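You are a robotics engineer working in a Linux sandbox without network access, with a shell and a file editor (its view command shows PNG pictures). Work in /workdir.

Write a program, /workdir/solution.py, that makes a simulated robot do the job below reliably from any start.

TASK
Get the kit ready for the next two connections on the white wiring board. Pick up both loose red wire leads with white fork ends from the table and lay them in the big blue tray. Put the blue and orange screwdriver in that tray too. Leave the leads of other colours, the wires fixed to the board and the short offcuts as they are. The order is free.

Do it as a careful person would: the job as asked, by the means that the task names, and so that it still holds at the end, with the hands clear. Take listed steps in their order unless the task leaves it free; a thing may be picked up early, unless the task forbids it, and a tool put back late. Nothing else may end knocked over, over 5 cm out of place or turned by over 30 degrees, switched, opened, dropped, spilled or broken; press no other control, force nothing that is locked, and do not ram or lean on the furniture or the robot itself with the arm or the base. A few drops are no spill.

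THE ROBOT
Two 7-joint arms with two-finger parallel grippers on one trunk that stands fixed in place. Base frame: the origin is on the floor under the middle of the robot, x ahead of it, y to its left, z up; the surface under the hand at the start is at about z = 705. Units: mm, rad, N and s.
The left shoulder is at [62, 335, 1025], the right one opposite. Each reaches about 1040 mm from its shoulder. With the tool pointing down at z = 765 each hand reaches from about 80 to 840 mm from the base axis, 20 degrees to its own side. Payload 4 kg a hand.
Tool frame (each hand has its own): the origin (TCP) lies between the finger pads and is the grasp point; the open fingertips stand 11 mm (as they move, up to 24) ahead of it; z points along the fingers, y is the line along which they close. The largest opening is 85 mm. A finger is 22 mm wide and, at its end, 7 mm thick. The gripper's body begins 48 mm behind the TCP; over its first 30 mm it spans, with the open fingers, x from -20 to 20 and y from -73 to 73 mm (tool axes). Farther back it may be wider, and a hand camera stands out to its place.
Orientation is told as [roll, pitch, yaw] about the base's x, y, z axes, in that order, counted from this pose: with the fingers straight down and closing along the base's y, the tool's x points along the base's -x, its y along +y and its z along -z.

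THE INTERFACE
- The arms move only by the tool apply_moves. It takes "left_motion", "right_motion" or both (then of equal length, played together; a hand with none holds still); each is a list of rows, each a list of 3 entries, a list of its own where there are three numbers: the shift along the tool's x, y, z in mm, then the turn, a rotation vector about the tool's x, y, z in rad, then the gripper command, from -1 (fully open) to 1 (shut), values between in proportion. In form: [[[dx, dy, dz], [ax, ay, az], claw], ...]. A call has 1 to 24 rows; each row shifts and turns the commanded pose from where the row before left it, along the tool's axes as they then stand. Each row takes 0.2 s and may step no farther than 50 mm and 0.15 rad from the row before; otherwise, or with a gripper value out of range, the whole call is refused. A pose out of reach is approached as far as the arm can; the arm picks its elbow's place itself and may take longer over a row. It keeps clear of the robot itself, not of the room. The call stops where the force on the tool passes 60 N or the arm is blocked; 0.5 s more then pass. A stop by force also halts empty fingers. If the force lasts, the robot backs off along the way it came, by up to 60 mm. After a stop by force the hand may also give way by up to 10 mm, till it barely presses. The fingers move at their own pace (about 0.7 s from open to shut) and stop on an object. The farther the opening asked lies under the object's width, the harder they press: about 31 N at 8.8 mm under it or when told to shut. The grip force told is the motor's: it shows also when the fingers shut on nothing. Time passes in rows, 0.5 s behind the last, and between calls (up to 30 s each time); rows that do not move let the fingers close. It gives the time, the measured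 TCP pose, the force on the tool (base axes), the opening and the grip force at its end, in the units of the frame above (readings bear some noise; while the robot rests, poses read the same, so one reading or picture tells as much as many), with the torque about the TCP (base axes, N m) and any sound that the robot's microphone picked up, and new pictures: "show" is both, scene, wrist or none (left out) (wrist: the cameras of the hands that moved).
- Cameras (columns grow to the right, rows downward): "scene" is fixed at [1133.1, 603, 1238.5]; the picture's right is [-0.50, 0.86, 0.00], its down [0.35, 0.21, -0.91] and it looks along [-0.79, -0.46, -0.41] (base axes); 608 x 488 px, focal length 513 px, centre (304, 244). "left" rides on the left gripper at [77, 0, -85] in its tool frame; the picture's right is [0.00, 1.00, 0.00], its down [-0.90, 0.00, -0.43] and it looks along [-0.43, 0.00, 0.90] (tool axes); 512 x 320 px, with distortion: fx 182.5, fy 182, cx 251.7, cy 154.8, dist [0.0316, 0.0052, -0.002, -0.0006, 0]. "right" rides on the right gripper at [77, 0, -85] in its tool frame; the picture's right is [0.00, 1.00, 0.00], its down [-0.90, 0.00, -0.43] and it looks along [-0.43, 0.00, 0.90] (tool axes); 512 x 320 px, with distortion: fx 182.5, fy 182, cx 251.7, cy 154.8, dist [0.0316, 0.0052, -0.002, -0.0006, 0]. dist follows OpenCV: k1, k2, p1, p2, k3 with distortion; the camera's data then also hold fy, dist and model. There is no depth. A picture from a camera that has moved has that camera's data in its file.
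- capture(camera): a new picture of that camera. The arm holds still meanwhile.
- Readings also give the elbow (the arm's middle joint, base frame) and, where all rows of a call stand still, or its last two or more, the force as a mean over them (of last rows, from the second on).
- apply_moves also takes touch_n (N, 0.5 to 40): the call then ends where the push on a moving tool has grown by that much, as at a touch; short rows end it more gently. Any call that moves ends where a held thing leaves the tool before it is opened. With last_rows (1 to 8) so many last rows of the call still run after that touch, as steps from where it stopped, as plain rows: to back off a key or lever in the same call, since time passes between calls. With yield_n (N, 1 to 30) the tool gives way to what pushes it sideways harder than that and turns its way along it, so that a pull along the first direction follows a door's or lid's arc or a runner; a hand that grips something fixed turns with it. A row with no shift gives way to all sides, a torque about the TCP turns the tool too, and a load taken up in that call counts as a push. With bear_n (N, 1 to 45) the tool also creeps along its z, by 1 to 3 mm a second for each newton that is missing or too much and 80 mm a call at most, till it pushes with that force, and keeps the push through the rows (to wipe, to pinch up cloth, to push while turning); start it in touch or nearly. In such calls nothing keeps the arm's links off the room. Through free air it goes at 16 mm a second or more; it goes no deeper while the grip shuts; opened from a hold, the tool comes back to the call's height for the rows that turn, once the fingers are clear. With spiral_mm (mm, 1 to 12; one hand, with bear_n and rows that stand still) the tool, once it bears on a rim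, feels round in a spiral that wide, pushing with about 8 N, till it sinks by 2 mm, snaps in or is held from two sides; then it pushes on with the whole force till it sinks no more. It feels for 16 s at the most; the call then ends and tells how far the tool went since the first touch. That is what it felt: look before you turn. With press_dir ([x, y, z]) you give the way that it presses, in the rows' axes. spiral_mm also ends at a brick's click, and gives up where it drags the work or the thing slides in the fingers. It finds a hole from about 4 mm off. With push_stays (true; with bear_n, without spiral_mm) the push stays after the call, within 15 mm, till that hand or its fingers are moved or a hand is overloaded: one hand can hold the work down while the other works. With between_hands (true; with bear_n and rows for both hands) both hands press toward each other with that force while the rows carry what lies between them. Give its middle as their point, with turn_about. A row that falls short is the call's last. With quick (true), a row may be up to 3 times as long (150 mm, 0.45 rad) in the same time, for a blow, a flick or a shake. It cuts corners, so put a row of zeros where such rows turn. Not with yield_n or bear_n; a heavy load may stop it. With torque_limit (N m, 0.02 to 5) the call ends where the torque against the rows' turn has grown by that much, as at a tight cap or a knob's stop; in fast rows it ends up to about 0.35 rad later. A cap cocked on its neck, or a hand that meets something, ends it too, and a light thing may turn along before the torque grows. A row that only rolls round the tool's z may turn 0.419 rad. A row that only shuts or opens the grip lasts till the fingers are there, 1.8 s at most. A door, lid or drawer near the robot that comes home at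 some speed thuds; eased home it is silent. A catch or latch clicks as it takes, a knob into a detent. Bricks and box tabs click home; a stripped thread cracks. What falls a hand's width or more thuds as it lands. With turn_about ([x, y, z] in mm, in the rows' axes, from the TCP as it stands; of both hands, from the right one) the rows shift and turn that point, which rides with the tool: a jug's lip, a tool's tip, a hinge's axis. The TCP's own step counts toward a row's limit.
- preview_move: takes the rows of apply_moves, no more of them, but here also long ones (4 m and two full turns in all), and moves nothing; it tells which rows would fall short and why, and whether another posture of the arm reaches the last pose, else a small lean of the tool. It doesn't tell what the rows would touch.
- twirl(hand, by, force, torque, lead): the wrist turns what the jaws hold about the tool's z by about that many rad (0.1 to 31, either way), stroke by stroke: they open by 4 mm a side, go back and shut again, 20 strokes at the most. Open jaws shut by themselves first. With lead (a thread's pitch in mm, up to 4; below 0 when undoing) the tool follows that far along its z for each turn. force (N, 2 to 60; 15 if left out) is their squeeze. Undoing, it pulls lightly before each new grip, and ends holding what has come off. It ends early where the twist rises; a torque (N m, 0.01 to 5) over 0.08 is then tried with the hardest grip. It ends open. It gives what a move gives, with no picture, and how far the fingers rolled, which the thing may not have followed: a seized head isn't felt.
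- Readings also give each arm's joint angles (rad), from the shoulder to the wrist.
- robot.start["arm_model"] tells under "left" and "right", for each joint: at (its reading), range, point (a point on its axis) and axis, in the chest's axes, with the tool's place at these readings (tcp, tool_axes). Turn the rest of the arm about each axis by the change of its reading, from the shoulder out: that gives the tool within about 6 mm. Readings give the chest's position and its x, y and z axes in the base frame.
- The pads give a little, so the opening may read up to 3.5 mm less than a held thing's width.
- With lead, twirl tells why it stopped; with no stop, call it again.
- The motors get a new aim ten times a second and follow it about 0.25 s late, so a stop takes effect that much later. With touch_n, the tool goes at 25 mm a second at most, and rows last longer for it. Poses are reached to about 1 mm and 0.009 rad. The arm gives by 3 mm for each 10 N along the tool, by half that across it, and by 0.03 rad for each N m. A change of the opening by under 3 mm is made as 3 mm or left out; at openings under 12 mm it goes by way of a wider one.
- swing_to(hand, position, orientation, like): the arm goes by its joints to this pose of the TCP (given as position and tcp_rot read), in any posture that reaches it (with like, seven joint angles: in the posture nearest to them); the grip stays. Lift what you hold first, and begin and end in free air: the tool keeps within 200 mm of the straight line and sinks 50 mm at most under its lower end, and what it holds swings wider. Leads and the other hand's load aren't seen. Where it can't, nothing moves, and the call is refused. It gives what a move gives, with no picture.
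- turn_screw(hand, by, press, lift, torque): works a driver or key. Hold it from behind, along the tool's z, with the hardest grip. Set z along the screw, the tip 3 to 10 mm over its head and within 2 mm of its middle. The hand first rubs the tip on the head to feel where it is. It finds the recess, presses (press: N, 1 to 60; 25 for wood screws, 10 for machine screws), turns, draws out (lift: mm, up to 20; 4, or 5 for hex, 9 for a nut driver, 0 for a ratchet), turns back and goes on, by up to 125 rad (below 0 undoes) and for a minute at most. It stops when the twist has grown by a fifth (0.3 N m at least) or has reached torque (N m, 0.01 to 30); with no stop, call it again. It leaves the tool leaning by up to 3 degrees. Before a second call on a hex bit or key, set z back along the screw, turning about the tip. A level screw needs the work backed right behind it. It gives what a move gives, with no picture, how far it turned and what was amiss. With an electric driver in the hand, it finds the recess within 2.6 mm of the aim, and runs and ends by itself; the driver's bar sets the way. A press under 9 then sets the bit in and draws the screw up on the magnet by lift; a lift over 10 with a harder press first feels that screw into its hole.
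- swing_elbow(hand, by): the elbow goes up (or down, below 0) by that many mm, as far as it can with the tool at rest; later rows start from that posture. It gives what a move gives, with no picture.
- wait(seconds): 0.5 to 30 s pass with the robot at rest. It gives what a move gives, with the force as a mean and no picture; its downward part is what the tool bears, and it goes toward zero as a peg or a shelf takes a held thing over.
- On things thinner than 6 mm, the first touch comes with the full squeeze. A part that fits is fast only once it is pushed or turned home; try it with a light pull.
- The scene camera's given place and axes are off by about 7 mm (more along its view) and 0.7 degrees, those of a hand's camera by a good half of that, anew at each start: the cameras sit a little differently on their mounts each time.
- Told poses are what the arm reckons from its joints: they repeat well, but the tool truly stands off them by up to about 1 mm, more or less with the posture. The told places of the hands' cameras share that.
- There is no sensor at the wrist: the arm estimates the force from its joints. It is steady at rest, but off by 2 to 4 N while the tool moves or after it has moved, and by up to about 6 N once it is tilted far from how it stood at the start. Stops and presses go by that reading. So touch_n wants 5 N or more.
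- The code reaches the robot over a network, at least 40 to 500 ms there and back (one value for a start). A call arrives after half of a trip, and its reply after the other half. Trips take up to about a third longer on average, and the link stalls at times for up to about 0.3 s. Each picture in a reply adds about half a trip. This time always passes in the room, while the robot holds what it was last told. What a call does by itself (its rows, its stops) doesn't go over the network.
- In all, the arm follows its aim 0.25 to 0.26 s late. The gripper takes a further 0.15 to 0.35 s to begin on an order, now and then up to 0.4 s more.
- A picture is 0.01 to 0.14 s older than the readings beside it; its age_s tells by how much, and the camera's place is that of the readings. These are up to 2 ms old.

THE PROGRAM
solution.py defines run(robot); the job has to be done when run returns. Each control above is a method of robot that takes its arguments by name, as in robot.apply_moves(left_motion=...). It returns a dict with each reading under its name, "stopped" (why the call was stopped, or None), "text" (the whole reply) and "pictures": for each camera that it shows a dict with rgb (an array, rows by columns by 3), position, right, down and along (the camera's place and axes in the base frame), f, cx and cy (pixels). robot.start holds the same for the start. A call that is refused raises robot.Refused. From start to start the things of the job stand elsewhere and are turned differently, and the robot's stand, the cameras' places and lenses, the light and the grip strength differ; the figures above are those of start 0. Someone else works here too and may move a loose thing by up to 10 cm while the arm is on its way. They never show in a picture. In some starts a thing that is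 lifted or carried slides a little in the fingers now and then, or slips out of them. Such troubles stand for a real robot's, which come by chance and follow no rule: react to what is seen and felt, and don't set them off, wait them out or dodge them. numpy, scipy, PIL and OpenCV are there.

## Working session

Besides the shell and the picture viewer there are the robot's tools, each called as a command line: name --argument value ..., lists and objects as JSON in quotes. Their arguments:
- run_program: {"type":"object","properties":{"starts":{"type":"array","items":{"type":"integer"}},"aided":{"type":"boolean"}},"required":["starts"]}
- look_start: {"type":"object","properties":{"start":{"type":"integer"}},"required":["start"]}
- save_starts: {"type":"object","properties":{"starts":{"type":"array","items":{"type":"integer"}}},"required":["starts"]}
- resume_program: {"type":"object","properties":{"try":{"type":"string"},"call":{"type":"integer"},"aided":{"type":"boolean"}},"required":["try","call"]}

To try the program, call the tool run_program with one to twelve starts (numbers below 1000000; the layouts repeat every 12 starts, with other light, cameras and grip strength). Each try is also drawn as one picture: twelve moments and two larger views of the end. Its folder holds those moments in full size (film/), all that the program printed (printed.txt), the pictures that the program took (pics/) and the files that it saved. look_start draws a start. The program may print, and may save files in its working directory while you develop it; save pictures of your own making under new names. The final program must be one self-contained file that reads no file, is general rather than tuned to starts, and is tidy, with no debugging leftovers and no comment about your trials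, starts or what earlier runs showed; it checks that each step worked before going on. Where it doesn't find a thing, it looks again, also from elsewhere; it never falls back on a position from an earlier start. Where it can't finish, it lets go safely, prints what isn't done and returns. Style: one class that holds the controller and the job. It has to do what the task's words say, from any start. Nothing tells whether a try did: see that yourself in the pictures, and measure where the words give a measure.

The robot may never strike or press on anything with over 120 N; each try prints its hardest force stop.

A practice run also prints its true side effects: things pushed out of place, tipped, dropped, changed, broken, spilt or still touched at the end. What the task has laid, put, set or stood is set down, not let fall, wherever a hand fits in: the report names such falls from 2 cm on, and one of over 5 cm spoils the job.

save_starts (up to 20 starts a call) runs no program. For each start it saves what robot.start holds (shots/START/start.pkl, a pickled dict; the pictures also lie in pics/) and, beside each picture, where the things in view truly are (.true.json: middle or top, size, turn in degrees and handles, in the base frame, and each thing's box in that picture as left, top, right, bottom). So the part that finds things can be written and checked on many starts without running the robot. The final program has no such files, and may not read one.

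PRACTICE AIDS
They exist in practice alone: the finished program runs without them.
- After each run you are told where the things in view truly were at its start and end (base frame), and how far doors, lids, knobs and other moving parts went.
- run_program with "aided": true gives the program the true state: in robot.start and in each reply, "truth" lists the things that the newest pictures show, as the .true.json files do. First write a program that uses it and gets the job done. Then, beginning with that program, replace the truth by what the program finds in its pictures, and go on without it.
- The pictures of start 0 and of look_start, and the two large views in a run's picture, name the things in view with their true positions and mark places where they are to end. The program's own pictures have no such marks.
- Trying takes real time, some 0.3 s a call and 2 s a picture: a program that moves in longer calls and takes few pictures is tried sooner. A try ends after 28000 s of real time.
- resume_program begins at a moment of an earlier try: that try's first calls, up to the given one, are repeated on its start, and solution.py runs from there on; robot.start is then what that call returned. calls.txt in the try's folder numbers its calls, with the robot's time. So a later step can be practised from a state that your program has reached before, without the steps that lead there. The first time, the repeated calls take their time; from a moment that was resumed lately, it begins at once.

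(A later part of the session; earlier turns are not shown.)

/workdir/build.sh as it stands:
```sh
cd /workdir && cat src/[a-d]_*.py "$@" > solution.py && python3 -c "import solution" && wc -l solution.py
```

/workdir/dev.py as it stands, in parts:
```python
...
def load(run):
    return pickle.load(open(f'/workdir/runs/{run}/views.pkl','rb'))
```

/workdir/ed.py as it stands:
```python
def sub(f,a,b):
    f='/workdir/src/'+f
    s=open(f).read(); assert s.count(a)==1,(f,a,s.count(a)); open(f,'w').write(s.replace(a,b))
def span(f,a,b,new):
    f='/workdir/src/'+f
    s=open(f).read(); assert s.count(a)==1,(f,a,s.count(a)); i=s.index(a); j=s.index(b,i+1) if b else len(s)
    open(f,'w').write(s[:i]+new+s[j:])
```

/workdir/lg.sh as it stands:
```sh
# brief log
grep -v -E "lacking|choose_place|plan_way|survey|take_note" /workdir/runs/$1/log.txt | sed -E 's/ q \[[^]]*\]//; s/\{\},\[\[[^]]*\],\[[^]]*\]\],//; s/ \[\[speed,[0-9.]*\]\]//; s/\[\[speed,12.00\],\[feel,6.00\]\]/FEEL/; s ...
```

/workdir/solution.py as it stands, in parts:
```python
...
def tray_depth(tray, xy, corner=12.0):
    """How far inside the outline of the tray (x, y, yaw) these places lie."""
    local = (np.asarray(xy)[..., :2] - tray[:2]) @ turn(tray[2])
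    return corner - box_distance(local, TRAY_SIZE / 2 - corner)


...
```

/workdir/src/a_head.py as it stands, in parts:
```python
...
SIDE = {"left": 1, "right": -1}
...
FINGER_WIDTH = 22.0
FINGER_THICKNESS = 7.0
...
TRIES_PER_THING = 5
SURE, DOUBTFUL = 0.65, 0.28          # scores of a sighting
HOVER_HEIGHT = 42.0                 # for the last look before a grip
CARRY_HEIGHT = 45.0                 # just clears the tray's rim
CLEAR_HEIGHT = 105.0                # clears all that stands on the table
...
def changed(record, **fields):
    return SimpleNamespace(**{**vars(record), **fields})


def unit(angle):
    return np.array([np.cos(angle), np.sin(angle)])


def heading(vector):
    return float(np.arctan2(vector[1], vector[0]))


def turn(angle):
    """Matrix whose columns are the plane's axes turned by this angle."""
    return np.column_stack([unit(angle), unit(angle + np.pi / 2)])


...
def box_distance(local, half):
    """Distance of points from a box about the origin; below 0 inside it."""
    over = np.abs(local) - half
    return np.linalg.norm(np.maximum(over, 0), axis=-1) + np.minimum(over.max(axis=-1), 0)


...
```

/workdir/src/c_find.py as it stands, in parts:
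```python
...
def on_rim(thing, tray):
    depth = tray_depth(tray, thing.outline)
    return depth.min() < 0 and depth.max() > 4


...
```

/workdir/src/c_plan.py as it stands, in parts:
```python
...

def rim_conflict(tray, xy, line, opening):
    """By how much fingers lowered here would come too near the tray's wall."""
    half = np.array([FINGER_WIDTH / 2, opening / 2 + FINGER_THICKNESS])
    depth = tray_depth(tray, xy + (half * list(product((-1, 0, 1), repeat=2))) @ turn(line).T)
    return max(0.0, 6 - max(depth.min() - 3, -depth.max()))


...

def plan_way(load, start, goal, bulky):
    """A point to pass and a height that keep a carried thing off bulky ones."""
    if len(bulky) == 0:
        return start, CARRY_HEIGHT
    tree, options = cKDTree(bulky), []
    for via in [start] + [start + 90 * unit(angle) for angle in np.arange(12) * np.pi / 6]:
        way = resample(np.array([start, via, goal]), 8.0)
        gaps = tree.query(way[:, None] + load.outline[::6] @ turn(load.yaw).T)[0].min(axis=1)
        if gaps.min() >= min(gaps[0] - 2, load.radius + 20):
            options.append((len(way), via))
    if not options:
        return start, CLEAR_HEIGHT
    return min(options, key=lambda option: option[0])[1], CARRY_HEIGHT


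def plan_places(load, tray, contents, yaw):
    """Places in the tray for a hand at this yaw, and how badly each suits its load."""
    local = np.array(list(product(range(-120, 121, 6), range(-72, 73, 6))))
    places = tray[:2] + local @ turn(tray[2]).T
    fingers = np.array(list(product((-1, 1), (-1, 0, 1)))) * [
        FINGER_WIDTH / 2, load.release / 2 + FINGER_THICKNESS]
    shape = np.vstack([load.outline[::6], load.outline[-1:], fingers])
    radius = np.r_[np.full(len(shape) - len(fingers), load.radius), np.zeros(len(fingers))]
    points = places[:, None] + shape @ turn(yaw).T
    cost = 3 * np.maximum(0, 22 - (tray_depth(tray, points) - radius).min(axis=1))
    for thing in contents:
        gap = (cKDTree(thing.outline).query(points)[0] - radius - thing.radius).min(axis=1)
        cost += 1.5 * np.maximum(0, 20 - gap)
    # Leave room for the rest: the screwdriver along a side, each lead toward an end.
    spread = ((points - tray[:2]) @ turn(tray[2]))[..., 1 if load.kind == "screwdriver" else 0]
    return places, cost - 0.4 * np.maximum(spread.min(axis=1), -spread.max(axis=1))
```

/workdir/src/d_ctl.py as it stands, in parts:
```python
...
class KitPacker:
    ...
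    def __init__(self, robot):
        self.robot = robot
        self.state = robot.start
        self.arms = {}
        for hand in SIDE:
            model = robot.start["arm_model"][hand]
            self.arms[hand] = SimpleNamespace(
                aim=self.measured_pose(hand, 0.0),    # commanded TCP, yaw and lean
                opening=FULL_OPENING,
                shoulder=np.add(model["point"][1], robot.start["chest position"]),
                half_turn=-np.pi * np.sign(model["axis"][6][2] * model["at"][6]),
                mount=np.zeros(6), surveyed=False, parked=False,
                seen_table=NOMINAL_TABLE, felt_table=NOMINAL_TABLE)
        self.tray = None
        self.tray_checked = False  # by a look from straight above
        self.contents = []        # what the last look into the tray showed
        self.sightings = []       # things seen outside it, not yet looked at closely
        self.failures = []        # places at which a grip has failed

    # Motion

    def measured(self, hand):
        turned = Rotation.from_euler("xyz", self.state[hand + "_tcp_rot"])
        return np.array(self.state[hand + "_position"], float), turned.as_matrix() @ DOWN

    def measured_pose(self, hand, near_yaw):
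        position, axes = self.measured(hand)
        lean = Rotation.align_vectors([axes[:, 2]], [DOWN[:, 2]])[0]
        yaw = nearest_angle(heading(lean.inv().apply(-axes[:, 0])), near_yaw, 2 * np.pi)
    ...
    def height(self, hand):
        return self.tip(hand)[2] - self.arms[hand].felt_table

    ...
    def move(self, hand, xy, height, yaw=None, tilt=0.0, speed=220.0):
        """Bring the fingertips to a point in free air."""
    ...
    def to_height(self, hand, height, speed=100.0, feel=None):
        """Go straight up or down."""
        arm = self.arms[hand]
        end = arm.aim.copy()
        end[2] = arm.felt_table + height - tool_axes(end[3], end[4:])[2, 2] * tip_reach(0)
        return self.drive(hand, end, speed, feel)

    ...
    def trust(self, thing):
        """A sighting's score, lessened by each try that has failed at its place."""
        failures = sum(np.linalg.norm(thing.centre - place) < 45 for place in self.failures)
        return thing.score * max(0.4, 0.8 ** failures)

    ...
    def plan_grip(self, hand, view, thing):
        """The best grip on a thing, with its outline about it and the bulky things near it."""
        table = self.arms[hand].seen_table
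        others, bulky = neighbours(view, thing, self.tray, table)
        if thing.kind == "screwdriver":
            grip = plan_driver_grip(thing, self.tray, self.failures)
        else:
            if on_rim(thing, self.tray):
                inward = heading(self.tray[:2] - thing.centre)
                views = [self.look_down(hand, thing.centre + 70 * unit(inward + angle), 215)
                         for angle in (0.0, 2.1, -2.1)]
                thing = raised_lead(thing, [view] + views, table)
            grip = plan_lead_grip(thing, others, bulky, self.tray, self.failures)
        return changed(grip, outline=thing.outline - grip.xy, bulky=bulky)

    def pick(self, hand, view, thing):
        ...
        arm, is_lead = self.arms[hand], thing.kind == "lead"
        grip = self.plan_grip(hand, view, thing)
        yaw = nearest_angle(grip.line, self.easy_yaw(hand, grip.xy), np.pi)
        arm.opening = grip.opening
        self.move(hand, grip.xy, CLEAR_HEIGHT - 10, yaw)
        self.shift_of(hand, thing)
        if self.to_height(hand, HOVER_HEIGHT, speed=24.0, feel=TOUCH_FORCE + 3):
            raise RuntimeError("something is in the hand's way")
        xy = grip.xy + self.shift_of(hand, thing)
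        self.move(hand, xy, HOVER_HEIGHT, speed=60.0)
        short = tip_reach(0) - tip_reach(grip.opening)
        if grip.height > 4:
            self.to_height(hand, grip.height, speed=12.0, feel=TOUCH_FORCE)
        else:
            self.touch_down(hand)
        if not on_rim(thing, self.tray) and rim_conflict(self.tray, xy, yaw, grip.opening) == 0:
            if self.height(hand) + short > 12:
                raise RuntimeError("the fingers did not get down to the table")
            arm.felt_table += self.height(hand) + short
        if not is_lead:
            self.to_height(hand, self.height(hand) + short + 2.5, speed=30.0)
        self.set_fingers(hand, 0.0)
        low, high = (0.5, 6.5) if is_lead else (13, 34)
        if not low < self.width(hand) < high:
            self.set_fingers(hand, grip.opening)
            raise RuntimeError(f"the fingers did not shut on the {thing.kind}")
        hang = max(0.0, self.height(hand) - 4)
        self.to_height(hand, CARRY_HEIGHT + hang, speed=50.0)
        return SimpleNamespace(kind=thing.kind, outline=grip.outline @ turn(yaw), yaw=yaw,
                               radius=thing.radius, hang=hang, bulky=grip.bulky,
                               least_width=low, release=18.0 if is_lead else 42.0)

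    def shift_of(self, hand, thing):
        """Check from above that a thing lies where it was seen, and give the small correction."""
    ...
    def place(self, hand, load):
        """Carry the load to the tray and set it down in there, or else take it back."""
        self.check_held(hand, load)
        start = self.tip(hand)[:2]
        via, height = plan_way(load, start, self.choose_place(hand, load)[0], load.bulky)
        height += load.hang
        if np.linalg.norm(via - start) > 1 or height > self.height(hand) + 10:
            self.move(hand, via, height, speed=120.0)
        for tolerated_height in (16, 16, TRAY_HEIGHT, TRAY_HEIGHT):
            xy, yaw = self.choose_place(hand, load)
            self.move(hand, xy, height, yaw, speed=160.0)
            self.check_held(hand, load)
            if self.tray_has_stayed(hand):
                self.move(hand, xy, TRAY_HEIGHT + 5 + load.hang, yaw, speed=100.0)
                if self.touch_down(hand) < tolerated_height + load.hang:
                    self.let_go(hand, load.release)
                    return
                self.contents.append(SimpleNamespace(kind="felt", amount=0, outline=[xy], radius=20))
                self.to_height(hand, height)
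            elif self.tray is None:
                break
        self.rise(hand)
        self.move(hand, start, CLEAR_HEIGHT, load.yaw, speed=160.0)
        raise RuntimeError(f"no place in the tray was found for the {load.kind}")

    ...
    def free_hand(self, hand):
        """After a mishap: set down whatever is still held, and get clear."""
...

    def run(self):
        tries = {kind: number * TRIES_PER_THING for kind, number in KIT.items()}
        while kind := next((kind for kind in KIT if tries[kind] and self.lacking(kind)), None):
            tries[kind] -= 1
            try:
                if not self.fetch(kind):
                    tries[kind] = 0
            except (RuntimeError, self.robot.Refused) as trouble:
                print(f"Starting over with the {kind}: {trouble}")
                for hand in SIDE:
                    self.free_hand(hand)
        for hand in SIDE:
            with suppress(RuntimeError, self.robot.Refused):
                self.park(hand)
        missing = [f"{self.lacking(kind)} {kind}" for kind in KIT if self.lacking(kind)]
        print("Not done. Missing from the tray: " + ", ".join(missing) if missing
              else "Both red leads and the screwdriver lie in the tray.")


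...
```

```bash
cd /workdir && bash lg.sh 018_start122 66 84 200 | grep -v -E "find_tray|fetch|free_hand"; echo; bash lg.sh 018_start122 181 240 200 | grep -E "look \[|set_fing|FEEL|plan_lead" | sed -E 's/plan_lead_grip.*-> /grip /'; grep -h -i -E "thud|sound" runs/018_start122/calls.txt | head
```

```text
 67.1 place [right,{screwdriver}] 
 67.1 move [right,[472.81, -357.13],45.00,-3.18] tip [472.2, -356.9, 749.9] w 28.5 
 69.0 set_fingers [right,42.50] tip [472.3, -357.3, 750.2] w 42.6 
 70.3 to_height [right,80] -> False tip [473.1, -357.3, 785.4] w 42.6 
 73.6 set_fingers [right,0.00] tip [472.6, -357.1, 785.0] w 0.0 ['heard: thud']
 67.1 place [right,{screwdriver}] RAISED STAGED DROP at depth 0, t=75.3
 75.3 set_fingers [right,15.00] tip [472.6, -357.1, 785.0] w 14.8 
 76.8 move [right,[472.65, -357.12, 785.02],105.00,None,0.00,150.00] tip [472.3, -356.6, 810.0] w 14.8 
 78.2 look_in_tray [right,0] 
 78.2 move [right,[393.54, -308.4, 843.51],138.19,-1.94,0.20,220.00] tip [393.3, -308.7, 842.8] w 85.1 
 81.5 look [right] #11 -> {} tip [393.3, -308.7, 842.8] w 85.1 
 81.5 find_things [706.77,0.80] -> [] 
 81.5 inspect [right,screwdriver,[472.65, -357.12]] 
 81.5 move [right,[453.3, -407.4, 798.51],93.19,-1.94,0.20,220.00] tip [453.0, -407.4, 797.8] w 85.1 
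 83.9 look [right] #12 -> {} tip [453.0, -407.4, 797.8] w 85.1 
 83.9 find_things [704.77,0.70] -> [] 
 83.9 move [right,[453.29, -407.39, 943.51],238.19,-1.94,0.20,220.00] tip [453.3, -407.5, 943.5] w 85.1 

 181.5 set_fingers [left,15.00] tip [529.5, -162.2, 785.3] w 14.8 
 186.3 look [left] #30 -> {} tip [399.9, -205.6, 843.9] w 84.7 
 197.9 look [right] #31 -> {} tip [516.2, -108.9, 797.3] w 85.1 
 199.8 look [right] #32 -> {} tip [492.8, -100.9, 798.7] w 85.1 
 201.9 look [right] #33 -> {} tip [449.5, -152.5, 798.1] w 85.1 
 204.1 look [right] #34 -> {} tip [566.3, -118.0, 797.9] w 85.1 
 206.1 look [right] #35 -> {} tip [472.1, -37.2, 798.6] w 85.1 
 206.1 grip {cost=9.30 xy=[510.68, -145.21] line=-0.30 opening=15.00 height=27.97} 
 213.8 to_height [right,27.97] FEEL -> False tip [510.2, -144.9, 733.1] w 15.2 
 215.8 set_fingers [right,0.00] tip [510.2, -145.0, 733.2] w 2.7 
 221.3 look [right] #36 -> {} tip [511.4, -216.3, 774.6] w 2.3 
 221.3 look [left] #37 -> {} tip [400.1, 579.1, 975.9] w 84.7 
 221.3 look [scene] #38 -> {} 
 224.0 look [right] #39 -> {} tip [529.3, -216.9, 774.1] w 2.3 
 224.0 look [left] #40 -> {} tip [400.1, 579.2, 976.0] w 84.7 
 224.0 look [scene] #41 -> {} 
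 226.7 to_height [right,-18] FEEL -> True tip [529.9, -217.4, 707.5] w 2.3 
 235.0 set_fingers [right,18.00] tip [530.3, -217.3, 707.7] w 17.9 
```

```bash
cd /workdir && bash lg.sh 018_start122 219 226 200 | grep -E "find_tray|stayed"; bash lg.sh 018_start122 283 340 200 | grep -E "look \[|set_fing|FEEL|plan_lead|stayed" | sed -E 's/plan_lead_grip.*-> /grip /'; echo; bash lg.sh 018_start131 0 340 200 | grep -E "find_tray|set_fing|FEEL|_grip" | sed -E 's/plan_[a-z]*_grip.*-> /grip /' | cut -c1-90 | sed -n '6,40p'
```

```text
 221.3 find_tray [[{},{}],704.77] 
 221.3 find_tray [[{},{},{}],704.77] -> [431.39, -260.82, 3.09] 
 221.3 tray_has_stayed [right] -> False tip [511.4, -216.3, 774.6] w 2.3 
 224.0 find_tray [[{},{}],704.77] 
 224.0 find_tray [[{},{},{}],704.77] -> [432.73, -260.55, 3.09] 
 224.0 tray_has_stayed [right] -> True tip [529.3, -216.9, 774.1] w 2.3 
 283.2 set_fingers [left,15.00] tip [366.6, -160.4, 785.5] w 14.8 
 287.4 look [left] #46 -> {} tip [403.0, -199.5, 844.0] w 85.1 
 299.4 look [right] #47 -> {} tip [345.3, -110.1, 798.5] w 85.1 
 301.5 look [right] #48 -> {} tip [381.3, -165.3, 798.6] w 85.1 
 303.6 look [right] #49 -> {} tip [392.2, -45.7, 798.2] w 85.1 
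 305.7 look [right] #50 -> {} tip [278.0, -94.3, 799.2] w 85.1 
 305.7 grip {cost=7.04 xy=[383.78, -175.11] line=-1.61 opening=22.00 height=19.25} 
 316.0 to_height [right,19.25] FEEL -> False tip [383.4, -175.0, 723.6] w 21.7 
 318.7 set_fingers [right,0.00] tip [383.0, -174.9, 724.8] w 4.6 
 325.0 look [right] #51 -> {} tip [345.7, -248.4, 765.9] w 2.7 
 325.0 tray_has_stayed [right] -> True tip [345.7, -248.4, 765.9] w 2.7 
 326.7 to_height [right,-18] FEEL -> True tip [345.3, -248.9, 707.4] w 2.3 
 333.2 set_fingers [right,18.00] tip [345.6, -248.8, 708.5] w 17.9 

 62.7 set_fingers [right,42.40] tip [515.8, -171.0, 750.3] w 42.3 
 67.6 set_fingers [right,0.00] tip [515.6, -171.8, 785.1] w 0.0 
 69.3 set_fingers [right,15.00] tip [515.6, -171.8, 785.1] w 14.8 
 75.8 find_tray [[{}],702.21] -> [528.19, -77.46, 2.7] 
 101.0 find_tray [[{},{},{},{}],700.90] -> [529.93, -81.02, 2.7] 
 108.2 grip {cost=2.91 xy=[727.95, 110.5] line=-1.34 opening=22.00 height=-8.00} 
 120.1 to_height [left,-18] FEEL -> True tip [725.3, 110.6, 705.0] w 21.5 
 124.9 set_fingers [left,0.00] tip [725.5, 110.4, 705.1] w 3.2 
 132.0 set_fingers [left,17.20] tip [638.8, -37.9, 750.0] w 16.8 
 136.9 set_fingers [left,0.00] tip [637.9, -37.4, 785.0] w 0.0 
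 138.4 set_fingers [left,15.00] tip [637.9, -37.4, 785.0] w 14.8 
 143.6 find_tray [[{}],700.90] -> [526.48, -76.06, 2.71] 
 165.4 grip {cost=27.02 xy=[652.92, -52.36] line=-0.46 opening=15.00 height=32.48} 
 172.8 to_height [right,32.48] FEEL -> False tip [652.4, -51.4, 738.3] w 14.5 
 174.7 set_fingers [right,0.00] tip [652.4, -51.3, 738.6] w 2.3 
 181.4 find_tray [[{},{}],702.21] -> [513.66, -88.28, 2.69] 
 186.2 to_height [right,-18] FEEL -> True tip [608.2, -114.1, 707.0] w 2.3 
 195.1 set_fingers [right,18.00] tip [608.4, -114.2, 708.0] w 18.0 
 204.1 find_tray [[{}],702.21] -> [516.62, -88.54, 2.69] 
 213.7 grip {cost=1.21 xy=[342.03, 219.33] line=0.59 opening=22.00 height=-8.00} 
 222.6 to_height [left,-18] FEEL -> True tip [341.0, 217.9, 705.1] w 21.5 
 227.5 set_fingers [left,0.00] tip [341.1, 217.9, 705.2] w 2.9 
 235.6 set_fingers [left,16.90] tip [395.4, -11.1, 749.6] w 16.8 
 240.5 set_fingers [left,0.00] tip [395.4, -10.9, 785.2] w 0.0 
 241.9 set_fingers [left,15.00] tip [395.4, -10.9, 785.3] w 14.8 
 248.2 find_tray [[{}],700.90] -> [516.7, -88.77, 2.68] 
 268.1 grip {cost=5.26 xy=[374.49, -7.68] line=-0.80 opening=22.00 height=20.49} 
 280.8 to_height [right,20.49] FEEL -> False tip [375.0, -6.6, 725.5] w 22.3 
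 283.4 set_fingers [right,0.00] tip [375.2, -6.6, 725.7] w 4.3 
 292.0 to_height [right,-18] FEEL -> True tip [401.5, -91.6, 707.3] w 4.3 
 298.9 set_fingers [right,18.00] tip [401.5, -91.7, 708.3] w 18.0 
 306.5 find_tray [[{}],702.21] -> [516.77, -88.11, 2.69] 
```

```bash
cd /workdir && cat > e1.py <<'E'
from ed import *
sub('d_ctl.py','''        self.to_height(hand, CARRY_HEIGHT + hang, speed=50.0)
''','''        droop = 25 * (is_lead and on_rim(thing, self.tray))
        self.to_height(hand, CARRY_HEIGHT + hang + droop, speed=50.0)
''')
sub('d_ctl.py','''        height += load.hang
''','''        height = max(height, self.height(hand))
''')
E
python3 e1.py; cat > hook_move.py <<'E'


def hook(k):
    rng=np.random.default_rng(int(abs(k.state['pictures']['scene']['position'][0])*10))
    pick,place=k.pick,k.place; n=[0]
    def p(hand,view,t):
        n[0]+=1
        if n[0]%2 and n[0]<6:
            d=rng.choice([8,15,30,60,100])*unit(heading(np.array([450,0])-t.centre)+rng.uniform(-1,1)); print('STAGED stale',t.kind,d.round())
            t=changed(t,**{f:getattr(t,f)+d for f in ('centre','outline','wire') if hasattr(t,f)})
            view=changed(view,origin=view.origin+np.r_[d,0])
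        return pick(hand,view,t)
    def q(hand,load):
        d=rng.choice([20,50,100,100])*unit(rng.uniform(1.6,4.7)); print('STAGED stale tray',d.round())
        k.tray=k.tray+np.r_[d,0]
        for t in k.contents: t.outline=t.outline+d
        return place(hand,load)
    k.pick,k.place=p,q
E
bash build.sh dbg.py hook_move.py
```

```text
1231 solution.py
```

run_program --starts '[132,135,136,140]' --aided true

```text
start 132: the program ran to its end; ended at 233 s after 114 calls; force stops 0; side effects: none; picture: runs/019_start132/film.png
truly, at the start (base frame, mm): fork lead middle [649.0, 108.0, 709.0], turned 110.0 degrees; lead tray middle [407.0, -83.0, 720.0], turned 157.0 degrees; fork lead middle [372.0, 556.0, 708.0], turned -129.0 degrees; cross-head screwdriver middle [467.0, -303.0, 719.0], turned -165.0 degrees; left brass pad middle [601.0, 410.0, 749.0], slid to 0.0 (shut 0.0, open 0.0); tester relay base middle [635.0, 452.0, 760.0], slid to 0.0 (shut 0.0, open 0.0); right brass pad middle [601.0, 366.0, 749.0], slid to 0.0 (shut 0.0, open 0.0); test button middle [641.0, 407.0, 752.0], slid to -0.0 (shut 0.0, open 3.0); tester dial middle [601.0, 504.0, 757.0], turned to 0.0 degrees (shut 0.0, open 80.0); nine volt battery middle [671.0, 502.0, 773.0], turned 90.0 degrees; relay tester middle [635.0, 440.0, 726.0], turned 90.0 degrees; battery holder middle [671.0, 502.0, 753.0], slid to 0.0 (shut 0.0, open 0.0); plug-in relay middle [735.0, -133.0, 767.0], turned 90.0 degrees; board wire middle [733.0, -81.0, 770.0], turned 90.0 degrees; short clear terminal cover middle [721.0, -78.0, 750.0], turned 90.0 degrees; yellow wire length middle [751.0, -113.0, 771.0], turned to -0.0 degrees (shut 0.0, open 110.0)
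truly, at the end (base frame, mm): fork lead middle [481.0, -59.0, 710.0], turned 24.0 degrees; lead tray middle [407.0, -83.0, 720.0], turned 157.0 degrees; fork lead middle [328.0, -31.0, 710.0], turned -109.0 degrees; cross-head screwdriver middle [381.0, -123.0, 722.0], turned 159.0 degrees; tester dial middle [601.0, 504.0, 757.0], turned to 0.0 degrees (shut 0.0, open 80.0); plug-in relay middle [596.0, 600.0, 718.0], turned 98.0 degrees; tester relay base middle [635.0, 452.0, 760.0], slid to 0.0 (shut 0.0, open 0.0); nine volt battery middle [671.0, 502.0, 773.0], turned 90.0 degrees; plug-in relay middle [634.0, 602.0, 718.0], turned 99.0 degrees; left brass pad middle [601.0, 410.0, 749.0], slid to 0.0 (shut 0.0, open 0.0); nine volt battery middle [606.0, 707.0, 715.0], turned 94.0 degrees; battery holder middle [671.0, 502.0, 753.0], slid to 0.0 (shut 0.0, open 0.0); spares tray middle [635.0, 650.0, 717.0], turned 90.0 degrees; relay tester middle [635.0, 440.0, 726.0], turned 90.0 degrees; test button middle [641.0, 407.0, 752.0], slid to -0.0 (shut 0.0, open 3.0); right brass pad middle [601.0, 366.0, 749.0], slid to 0.0 (shut 0.0, open 0.0)
truly, parts that move: left brass pad slides from 0 (shut) to 0 (open) mm: 0 at the start, 0 to 0 on the way, 0 at the end; tester relay base slides from 0 (shut) to 0 (open) mm: 0 at the start, 0 to 0 on the way, 0 at the end; right brass pad slides from 0 (shut) to 0 (open) mm: 0 at the start, 0 to 0 on the way, 0 at the end; test button slides from 0 (shut) to 3 (open) mm: -0 at the start, -0 to -0 on the way, -0 at the end; tester dial turns from 0 (shut) to 80 (open) degrees: 0 at the start, 0 to 0 on the way, 0 at the end; battery holder slides from 0 (shut) to 0 (open) mm: 0 at the start, 0 to 0 on the way, 0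 at the end; yellow wire length turns from 0 (shut) to 110 (open) degrees: -0 at the start, -0 to -0 on the way, -0 at the end; yellow wire length turns from 0 (shut) to 110 (open) degrees: -0 at the start, -0 to -0 on the way, -0 at the end
STAGED stale screwdriver [-13.   8.]
Looking for the screwdriver again: the screwdriver is no longer where it was
STAGED stale tray [-74. -67.]
STAGED stale lead [-98. -22.]
Looking for the lead again: the lead is no longer where it was
STAGED stale tray [-99. -15.]
STAGED stale lead [-76. -65.]
Looking for the lead again: the lead is no longer where it was
STAGED stale tray [-42.  91.]
Both red leads and the screwdriver lie in the tray.

start 135: the program ran to its end; ended at 200 s after 112 calls; force stops 0; side effects: none; picture: runs/019_start135/film.png
truly, at the start (base frame, mm): fork lead middle [689.0, 243.0, 709.0], turned 93.0 degrees; lead tray middle [495.0, 0.0, 720.0], turned -86.0 degrees; fork lead middle [355.0, 194.0, 708.0], turned -25.0 degrees; cross-head screwdriver middle [490.0, -312.0, 719.0], turned -50.0 degrees; red wire length middle [369.0, 251.0, 710.0], turned to 0.0 degrees (shut 0.0, open 110.0); red wire length middle [380.0, 221.0, 708.0], turned to -0.0 degrees (shut 0.0, open 110.0); right brass pad middle [601.0, 416.0, 749.0], slid to 0.0 (shut 0.0, open 0.0); red wire length middle [323.0, 189.0, 707.0], turned to 0.0 degrees (shut 0.0, open 110.0); left brass pad middle [601.0, 460.0, 749.0], slid to 0.0 (shut 0.0, open 0.0); red wire length middle [679.0, 215.0, 709.0], turned to -0.0 degrees (shut 0.0, open 110.0); test button middle [641.0, 457.0, 752.0], slid to -0.0 (shut 0.0, open 3.0); blue wire length middle [693.0, 234.0, 707.0], turned to 0.2 degrees (shut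 0.0, open 110.0); red wire length middle [715.0, 243.0, 710.0], turned to -0.0 degrees (shut 0.0, open 110.0); tester relay base middle [635.0, 502.0, 760.0], slid to 0.0 (shut 0.0, open 0.0); black wire length middle [704.0, 172.0, 707.0], turned to 0.0 degrees (shut 0.0, open 110.0); blue wire length middle [718.0, 210.0, 707.0], turned to 0.2 degrees (shut 0.0, open 110.0)
truly, at the end (base frame, mm): fork lead middle [500.0, 93.0, 711.0], turned 97.0 degrees; lead tray middle [496.0, -1.0, 720.0], turned -86.0 degrees; fork lead middle [540.0, -104.0, 710.0], turned -13.0 degrees; cross-head screwdriver middle [454.0, 11.0, 722.0], turned 94.0 degrees; left brass pad middle [601.0, 460.0, 749.0], slid to 0.0 (shut 0.0, open 0.0); tester relay base middle [635.0, 502.0, 760.0], slid to 0.0 (shut 0.0, open 0.0); nine volt battery middle [671.0, 552.0, 773.0], turned 90.0 degrees; right brass pad middle [601.0, 416.0, 749.0], slid to 0.0 (shut 0.0, open 0.0); relay tester middle [635.0, 490.0, 726.0], turned 90.0 degrees; spares tray middle [635.0, 700.0, 717.0], turned 90.0 degrees; nine volt battery middle [606.0, 757.0, 715.0], turned 94.0 degrees; scrap tray middle [625.0, 845.0, 719.0], turned 90.0 degrees
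truly, parts that move: red wire length turns from 0 (shut) to 110 (open) degrees: 0 at the start, 0 to 0 on the way, 0 at the end; red wire length turns from 0 (shut) to 110 (open) degrees: -0 at the start, -0 to -0 on the way, -0 at the end; right brass pad slides from 0 (shut) to 0 (open) mm: 0 at the start, 0 to 0 on the way, 0 at the end; red wire length turns from 0 (shut) to 110 (open) degrees: 0 at the start, 0 to 0 on the way, 0 at the end; left brass pad slides from 0 (shut) to 0 (open) mm: 0 at the start, 0 to 0 on the way, 0 at the end; red wire length turns from 0 (shut) to 110 (open) degrees: -0 at the start, -0 to -0 on the way, -0 at the end; test button slides from 0 (shut) to 3 (open) mm: -0 at the start, -0 to -0 on the way, -0 at the end; blue wire length turns from 0 (shut) to 110 (open) degrees: 0.2 at the start, 0.2 to 0.7 on the way, 0.7 at the end
STAGED stale screwdriver [-39.  92.]
Looking for the screwdriver again: the screwdriver is no longer where it was
STAGED stale tray [-33.  94.]
STAGED stale lead [-54. -84.]
Looking for the lead again: the lead is no longer where it was
STAGED stale tray [-60.  80.]
STAGED stale lead [-8. -2.]
STAGED stale tray [-44. -24.]
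Both red leads and the screwdriver lie in the tray.

start 136: the program ran to its end; ended at 257 s after 117 calls; force stops 0; side effects: none; picture: runs/019_start136/film.png
truly, at the start (base frame, mm): fork lead middle [705.0, 82.0, 709.0], turned -155.0 degrees; lead tray middle [547.0, -121.0, 720.0], turned -77.0 degrees; fork lead middle [395.0, 409.0, 708.0], turned 120.0 degrees; cross-head screwdriver middle [368.0, -437.0, 719.0], turned -86.0 degrees; plug-in relay middle [785.0, -183.0, 767.0], turned 90.0 degrees; long clear terminal cover middle [767.0, -305.0, 750.0], turned 90.0 degrees; blue wire length middle [803.0, -221.0, 767.0], turned to -0.0 degrees (shut 0.0, open 110.0); board wire middle [806.0, -259.0, 766.0], turned 90.0 degrees; board wire middle [783.0, -131.0, 770.0], turned 90.0 degrees; black wire length middle [805.0, -216.0, 761.0], turned to -0.0 degrees (shut 0.0, open 110.0); yellow wire length middle [801.0, -162.0, 771.0], turned to -0.0 degrees (shut 0.0, open 110.0); fourth rear relay base middle [785.0, -239.0, 738.0], slid to -0.0 (shut 0.0, open 0.0); fifth rear relay base middle [785.0, -209.0, 738.0], slid to -0.0 (shut 0.0, open 0.0); plug-in relay middle [785.0, -371.0, 767.0], turned 90.0 degrees; short clear terminal cover middle [771.0, -127.0, 750.0], turned 90.0 degrees; sixth rear relay base middle [785.0, -183.0, 739.0], slid to 0.0 (shut 0.0, open 0.0)
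truly, at the end (base frame, mm): fork lead middle [575.0, -212.0, 711.0], turned -172.0 degrees; lead tray middle [547.0, -121.0, 720.0], turned -77.0 degrees; fork lead middle [575.0, -51.0, 710.0], turned 37.0 degrees; cross-head screwdriver middle [503.0, -121.0, 722.0], turned -77.0 degrees; tester dial middle [651.0, 454.0, 757.0], turned to 0.0 degrees (shut 0.0, open 80.0); nine volt battery middle [656.0, 657.0, 715.0], turned 94.0 degrees; spares tray middle [685.0, 600.0, 717.0], turned 90.0 degrees; nine volt battery middle [721.0, 452.0, 773.0], turned 90.0 degrees; tester relay base middle [685.0, 402.0, 760.0], slid to 0.0 (shut 0.0, open 0.0); left brass pad middle [651.0, 360.0, 749.0], slid to 0.0 (shut 0.0, open 0.0); scrap tray middle [675.0, 745.0, 719.0], turned 90.0 degrees; battery holder middle [721.0, 452.0, 753.0], slid to 0.0 (shut 0.0, open 0.0); relay tester middle [685.0, 390.0, 726.0], turned 90.0 degrees; test button middle [691.0, 357.0, 752.0], slid to -0.0 (shut 0.0, open 3.0); right brass pad middle [651.0, 316.0, 749.0], slid to 0.0 (shut 0.0, open 0.0)
truly, parts that move: blue wire length turns from 0 (shut) to 110 (open) degrees: -0 at the start, -0 to 0.8 on the way, -0 at the end; black wire length turns from 0 (shut) to 110 (open) degrees: -0 at the start, -0 to -0 on the way, -0 at the end; yellow wire length turns from 0 (shut) to 110 (open) degrees: -0 at the start, -0 to -0 on the way, 0 at the end; fourth rear relay base slides from 0 (shut) to 0 (open) mm: -0 at the start, -0 to -0 on the way, -0 at the end; fifth rear relay base slides from 0 (shut) to 0 (open) mm: -0 at the start, -0 to -0 on the way, -0 at the end; sixth rear relay base slides from 0 (shut) to 0 (open) mm: 0 at the start, 0 to 0 on the way, 0 at the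 end; red wire length turns from 0 (shut) to 110 (open) degrees: 0 at the start, 0 to 0 on the way, 0 at the end; red wire length turns from 0 (shut) to 110 (open) degrees: -0 at the start, -0 to -0 on the way, -0 at the end
STAGED stale screwdriver [-32.  95.]
Looking for the screwdriver again: the screwdriver is no longer where it was
STAGED stale tray [-60.  80.]
STAGED stale lead [-24.  18.]
Looking for the lead again: the lead is no longer where it was
STAGED stale tray [-11.  17.]
STAGED stale lead [-14.  -5.]
Looking for the lead again: the lead is no longer where it was
STAGED stale tray [-39.  92.]
Both red leads and the screwdriver lie in the tray.

start 140: the program ran to its end; ended at 251 s after 106 calls; force stops 0; side effects: none; picture: runs/019_start140/film.png
truly, at the start (base frame, mm): fork lead middle [712.0, 127.0, 709.0], turned 122.0 degrees; lead tray middle [485.0, -41.0, 720.0], turned 163.0 degrees; fork lead middle [535.0, 492.0, 708.0], turned 16.0 degrees; cross-head screwdriver middle [418.0, -402.0, 719.0], turned 167.0 degrees; long clear terminal cover middle [767.0, -206.0, 750.0], turned 90.0 degrees; plug-in relay middle [785.0, -83.0, 767.0], turned 90.0 degrees; right brass pad middle [651.0, 416.0, 749.0], slid to 0.0 (shut 0.0, open 0.0); plug-in relay middle [785.0, -271.0, 767.0], turned 90.0 degrees; board wire middle [806.0, -160.0, 766.0], turned 90.0 degrees; board wire middle [783.0, -31.0, 770.0], turned 90.0 degrees; fourth rear relay base middle [785.0, -140.0, 738.0], slid to -0.0 (shut 0.0, open 0.0); fifth rear relay base middle [785.0, -110.0, 738.0], slid to -0.0 (shut 0.0, open 0.0); red wire length middle [514.0, 466.0, 707.0], turned to 0.0 degrees (shut 0.0, open 110.0); short clear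 terminal cover middle [771.0, -28.0, 750.0], turned 90.0 degrees; sixth rear relay base middle [785.0, -83.0, 739.0], slid to 0.0 (shut 0.0, open 0.0); board wire middle [809.0, -215.0, 757.0], turned 90.0 degrees
truly, at the end (base frame, mm): fork lead middle [391.0, 2.0, 710.0], turned 156.0 degrees; lead tray middle [485.0, -41.0, 720.0], turned 162.0 degrees; fork lead middle [551.0, -45.0, 710.0], turned -84.0 degrees; cross-head screwdriver middle [469.0, -82.0, 722.0], turned 163.0 degrees; tester dial middle [651.0, 554.0, 757.0], turned to 0.0 degrees (shut 0.0, open 80.0); left brass pad middle [651.0, 460.0, 749.0], slid to 0.0 (shut 0.0, open 0.0); tester relay base middle [685.0, 502.0, 760.0], slid to 0.0 (shut 0.0, open 0.0); nine volt battery middle [721.0, 552.0, 773.0], turned 90.0 degrees; right brass pad middle [651.0, 416.0, 749.0], slid to 0.0 (shut 0.0, open 0.0); test button middle [691.0, 457.0, 752.0], slid to -0.0 (shut 0.0, open 3.0); relay tester middle [685.0, 490.0, 726.0], turned 90.0 degrees; battery holder middle [721.0, 552.0, 753.0], slid to 0.0 (shut 0.0, open 0.0); spares tray middle [685.0, 700.0, 717.0], turned 90.0 degrees
truly, parts that move: right brass pad slides from 0 (shut) to 0 (open) mm: 0 at the start, 0 to 0 on the way, 0 at the end; fourth rear relay base slides from 0 (shut) to 0 (open) mm: -0 at the start, -0 to -0 on the way, -0 at the end; fifth rear relay base slides from 0 (shut) to 0 (open) mm: -0 at the start, -0 to -0 on the way, -0 at the end; red wire length turns from 0 (shut) to 110 (open) degrees: 0 at the start, 0 to 0 on the way, 0 at the end; sixth rear relay base slides from 0 (shut) to 0 (open) mm: 0 at the start, 0 to 0 on the way, 0 at the end; red wire length turns from 0 (shut) to 110 (open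) degrees: 0 at the start, 0 to 0 on the way, 0 at the end; red wire length turns from 0 (shut) to 110 (open) degrees: 0 at the start, 0 to 0 on the way, 0 at the end; red wire length turns from 0 (shut) to 110 (open) degrees: -0 at the start, -0.1 to -0 on the way, -0.1 at the end
STAGED stale screwdriver [-8. 13.]
Looking for the screwdriver again: the screwdriver is no longer where it was
STAGED stale tray [-15. -13.]
STAGED stale lead [-30.  -5.]
Looking for the lead again: the lead is no longer where it was
STAGED stale tray [-29. -41.]
STAGED stale lead [-13.  -7.]
Looking for the lead again: the lead is no longer where it was
STAGED stale tray [-99. -12.]
Both red leads and the screwdriver lie in the tray.
```

```bash
cd /workdir && cat > e1.py <<'E'
from ed import *
span('c_plan.py','def rim_conflict(','def plan_way(','''def footprint(opening):
    """Half the size of the box that the two fingertips span."""
    return np.array([FINGER_WIDTH / 2, opening / 2 + FINGER_THICKNESS])


def rim_conflict(tray, grip):
    """By how much the fingers would come too near the tray's wall on their way down."""
    points = footprint(grip.opening) * list(product((-1, 0, 1), repeat=2))
    depth = tray_depth(tray, grip.xy + points @ turn(grip.line).T)
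    return max(0.0, 6 - max(depth.min() - 3, -depth.max()))


def crowding(points, grip, box, wanted):
    """By how much these points come nearer than wanted to a box about the grip."""
    return wanted - box_distance((points - grip.xy) @ turn(grip.line), box).min(initial=wanted)


def failed_at(xy, failures, radius):
    return sum(np.linalg.norm(xy - place) < radius for place in failures)


def plan_driver_grip(driver, bulky, tray, failures):
    """Where and with which opening the fingers best take the screwdriver's handle."""
    grips = []
    for along, opening in product(range(-36, 41, 4), (52.0, 44.0, 37.0)):
        grip = SimpleNamespace(xy=driver.centre + along * driver.forward,
                               line=heading(driver.forward), opening=opening, height=0.0)
        grip.cost = (0.2 * abs(along + 8) + 0.2 * (52 - opening) + 2 * rim_conflict(tray, grip)
                     + crowding(bulky, grip, footprint(opening), 6)
                     + 3 * failed_at(grip.xy, failures, 10))
        grips.append(grip)
    return min(grips, key=lambda grip: grip.cost)


def plan_lead_grip(lead, others, bulky, tray, failures):
    """Where, along which line and with which opening the fingers best take a lead."""
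    outline, half = lead.outline, int(FINGER_WIDTH / 2)
    run = np.arange(len(outline))
    others, bulky = (xy[cKDTree(outline).query(xy)[0] < 55] for xy in (others, bulky[::3]))
    grips = []
    for i, opening in product(run[2 * half - 1:-2 * half:2], (22.0, 15.0)):
        piece = outline[np.abs(run - i) <= half]
        line = heading(piece[-1] - piece[0])
        normal = unit(line + np.pi / 2)
        across = (piece - outline[i]) @ normal
        grip = SimpleNamespace(xy=outline[i] + normal * (across.max() + across.min()) / 2,
                               line=line, opening=opening, height=lead.heights[i] - 8)
        gap, fingers = np.array([half, opening / 2]), footprint(opening)
        off_middle = abs(i - len(outline) / 2)
        on_sleeve = off_middle > len(lead.wire) / 2 - 7
        grip.cost = (0.1 * off_middle + 15 * on_sleeve + 2.5 * np.ptp(across) + 3 * (opening < 20)
                     + 4 * crowding(others, grip, gap, 4) + crowding(others, grip, fingers, 4)
                     + crowding(outline[np.abs(run - i) > 24], grip, fingers, 4)
                     + 0.3 * crowding(bulky, grip, fingers, 18) + 6 * rim_conflict(tray, grip)
                     + 6 * failed_at(grip.xy, failures, 10))
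        grips.append(grip)
    return min(grips, key=lambda grip: grip.cost)


''')
sub('c_plan.py','''np.array(list(product((-1, 1), (-1, 0, 1)))) * [
        FINGER_WIDTH / 2, load.release / 2 + FINGER_THICKNESS]''','footprint(load.release) * list(product((-1, 1), (-1, 0, 1)))')
sub('d_ctl.py','plan_driver_grip(thing, self.tray','plan_driver_grip(thing, bulky, self.tray')
sub('d_ctl.py','''        xy = grip.xy + self.shift_of(hand, thing)
        self.move(hand, xy, HOVER''','''        grip.xy += self.shift_of(hand, thing)
        self.move(hand, grip.xy, HOVER''')
sub('d_ctl.py','rim_conflict(self.tray, xy, yaw, grip.opening)','rim_conflict(self.tray, grip)')
sub('d_ctl.py','hang = max(0.0, self.height(hand) - 4)','hang = max(0.0, self.height(hand))')
sub('d_ctl.py','''        failures = sum(np.linalg.norm(thing.centre - place) < 45 for place in self.failures)
        return thing.score * max(0.4, 0.8 ** failures)''','''        return thing.score * max(0.4, 0.8 ** failed_at(thing.centre, self.failures, 45))''')
sub('a_head.py','CARRY_HEIGHT = 45.0','CARRY_HEIGHT = 46.0')
sub('a_head.py','SURE, DOUBTFUL = 0.65, 0.28          #','SURE, DOUBTFUL = 0.65, 0.28         #')
span('d_ctl.py','        self.tray = None\n        self.tray_checked','\n    # Motion','''        self.tray = None              # its x, y and yaw
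        self.tray_checked = False     # by a look from straight above
        self.contents = []            # what the last look into the tray showed
        self.sightings = []           # things seen outside it, not yet looked at closely
        self.failures = []            # places at which a grip has failed
''')
sub('d_ctl.py','''            except (RuntimeError, self.robot.Refused) as trouble:
                print(f"Starting over with the {kind}: {trouble}")
                for hand in SIDE:
                    self.free_hand(hand)
        for hand in SIDE:
            with suppress(RuntimeError, self.robot.Refused):''','''            except mishaps as trouble:
                print(f"Starting over with the {kind}: {trouble}")
                for hand in SIDE:
                    with suppress(*mishaps):
                        self.free_hand(hand)
        for hand in SIDE:
            with suppress(*mishaps):''')
sub('d_ctl.py','''    def run(self):
''','''    def run(self):
        """Fetch what the tray lacks till it lacks nothing, then take the hands clear."""
        mishaps = (RuntimeError, ValueError, self.robot.Refused)
''')
E
python3 e1.py; bash build.sh; python3 -m pyflakes solution.py 2>&1 | head; awk 'length>100{print FILENAME":"FNR": "$0}' src/*.py
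```

```text
1192 solution.py
python3.13: No module named pyflakes
src/b_cam.py:147:                 matches.append((i, j, project(views[i], pairs[:, 0]), project(views[j], pairs[:, 1])))
src/c_find.py:240:         (head, head_white), (tail, tail_white) = (fork_end(top, white, wire[::way]) for way in (-1, 1))
src/c_find.py:250:                 score=min(len(wire) / 75, 1) * min(saturation / 0.25, 1) * ends / 2 * (1 - clutter)))
src/c_find.py:259:         leads = [lead for lead in leads if np.mean(handle.query(lead.wire)[0] < HANDLE_RADIUS + 3) < 0.7]
src/c_plan.py:7:     own = np.isfinite(cKDTree(thing.outline).query(top.xy, distance_upper_bound=thing.radius + 2.5)[0])
src/d_ctl.py:64:         """One straight move to a pose. With feel it ends at so hard a touch, and tells if it did."""
src/d_ctl.py:199:                 self.move(hand, xy, height, self.easy_yaw(hand, xy) - np.sign(arm.half_turn) * twist, tilt)
src/d_ctl.py:305:             thing = max(things, key=lambda thing: self.trust(thing) - np.linalg.norm(thing.centre - xy) / 400)
src/d_ctl.py:435:                 self.contents.append(SimpleNamespace(kind="felt", amount=0, outline=[xy], radius=20))
```

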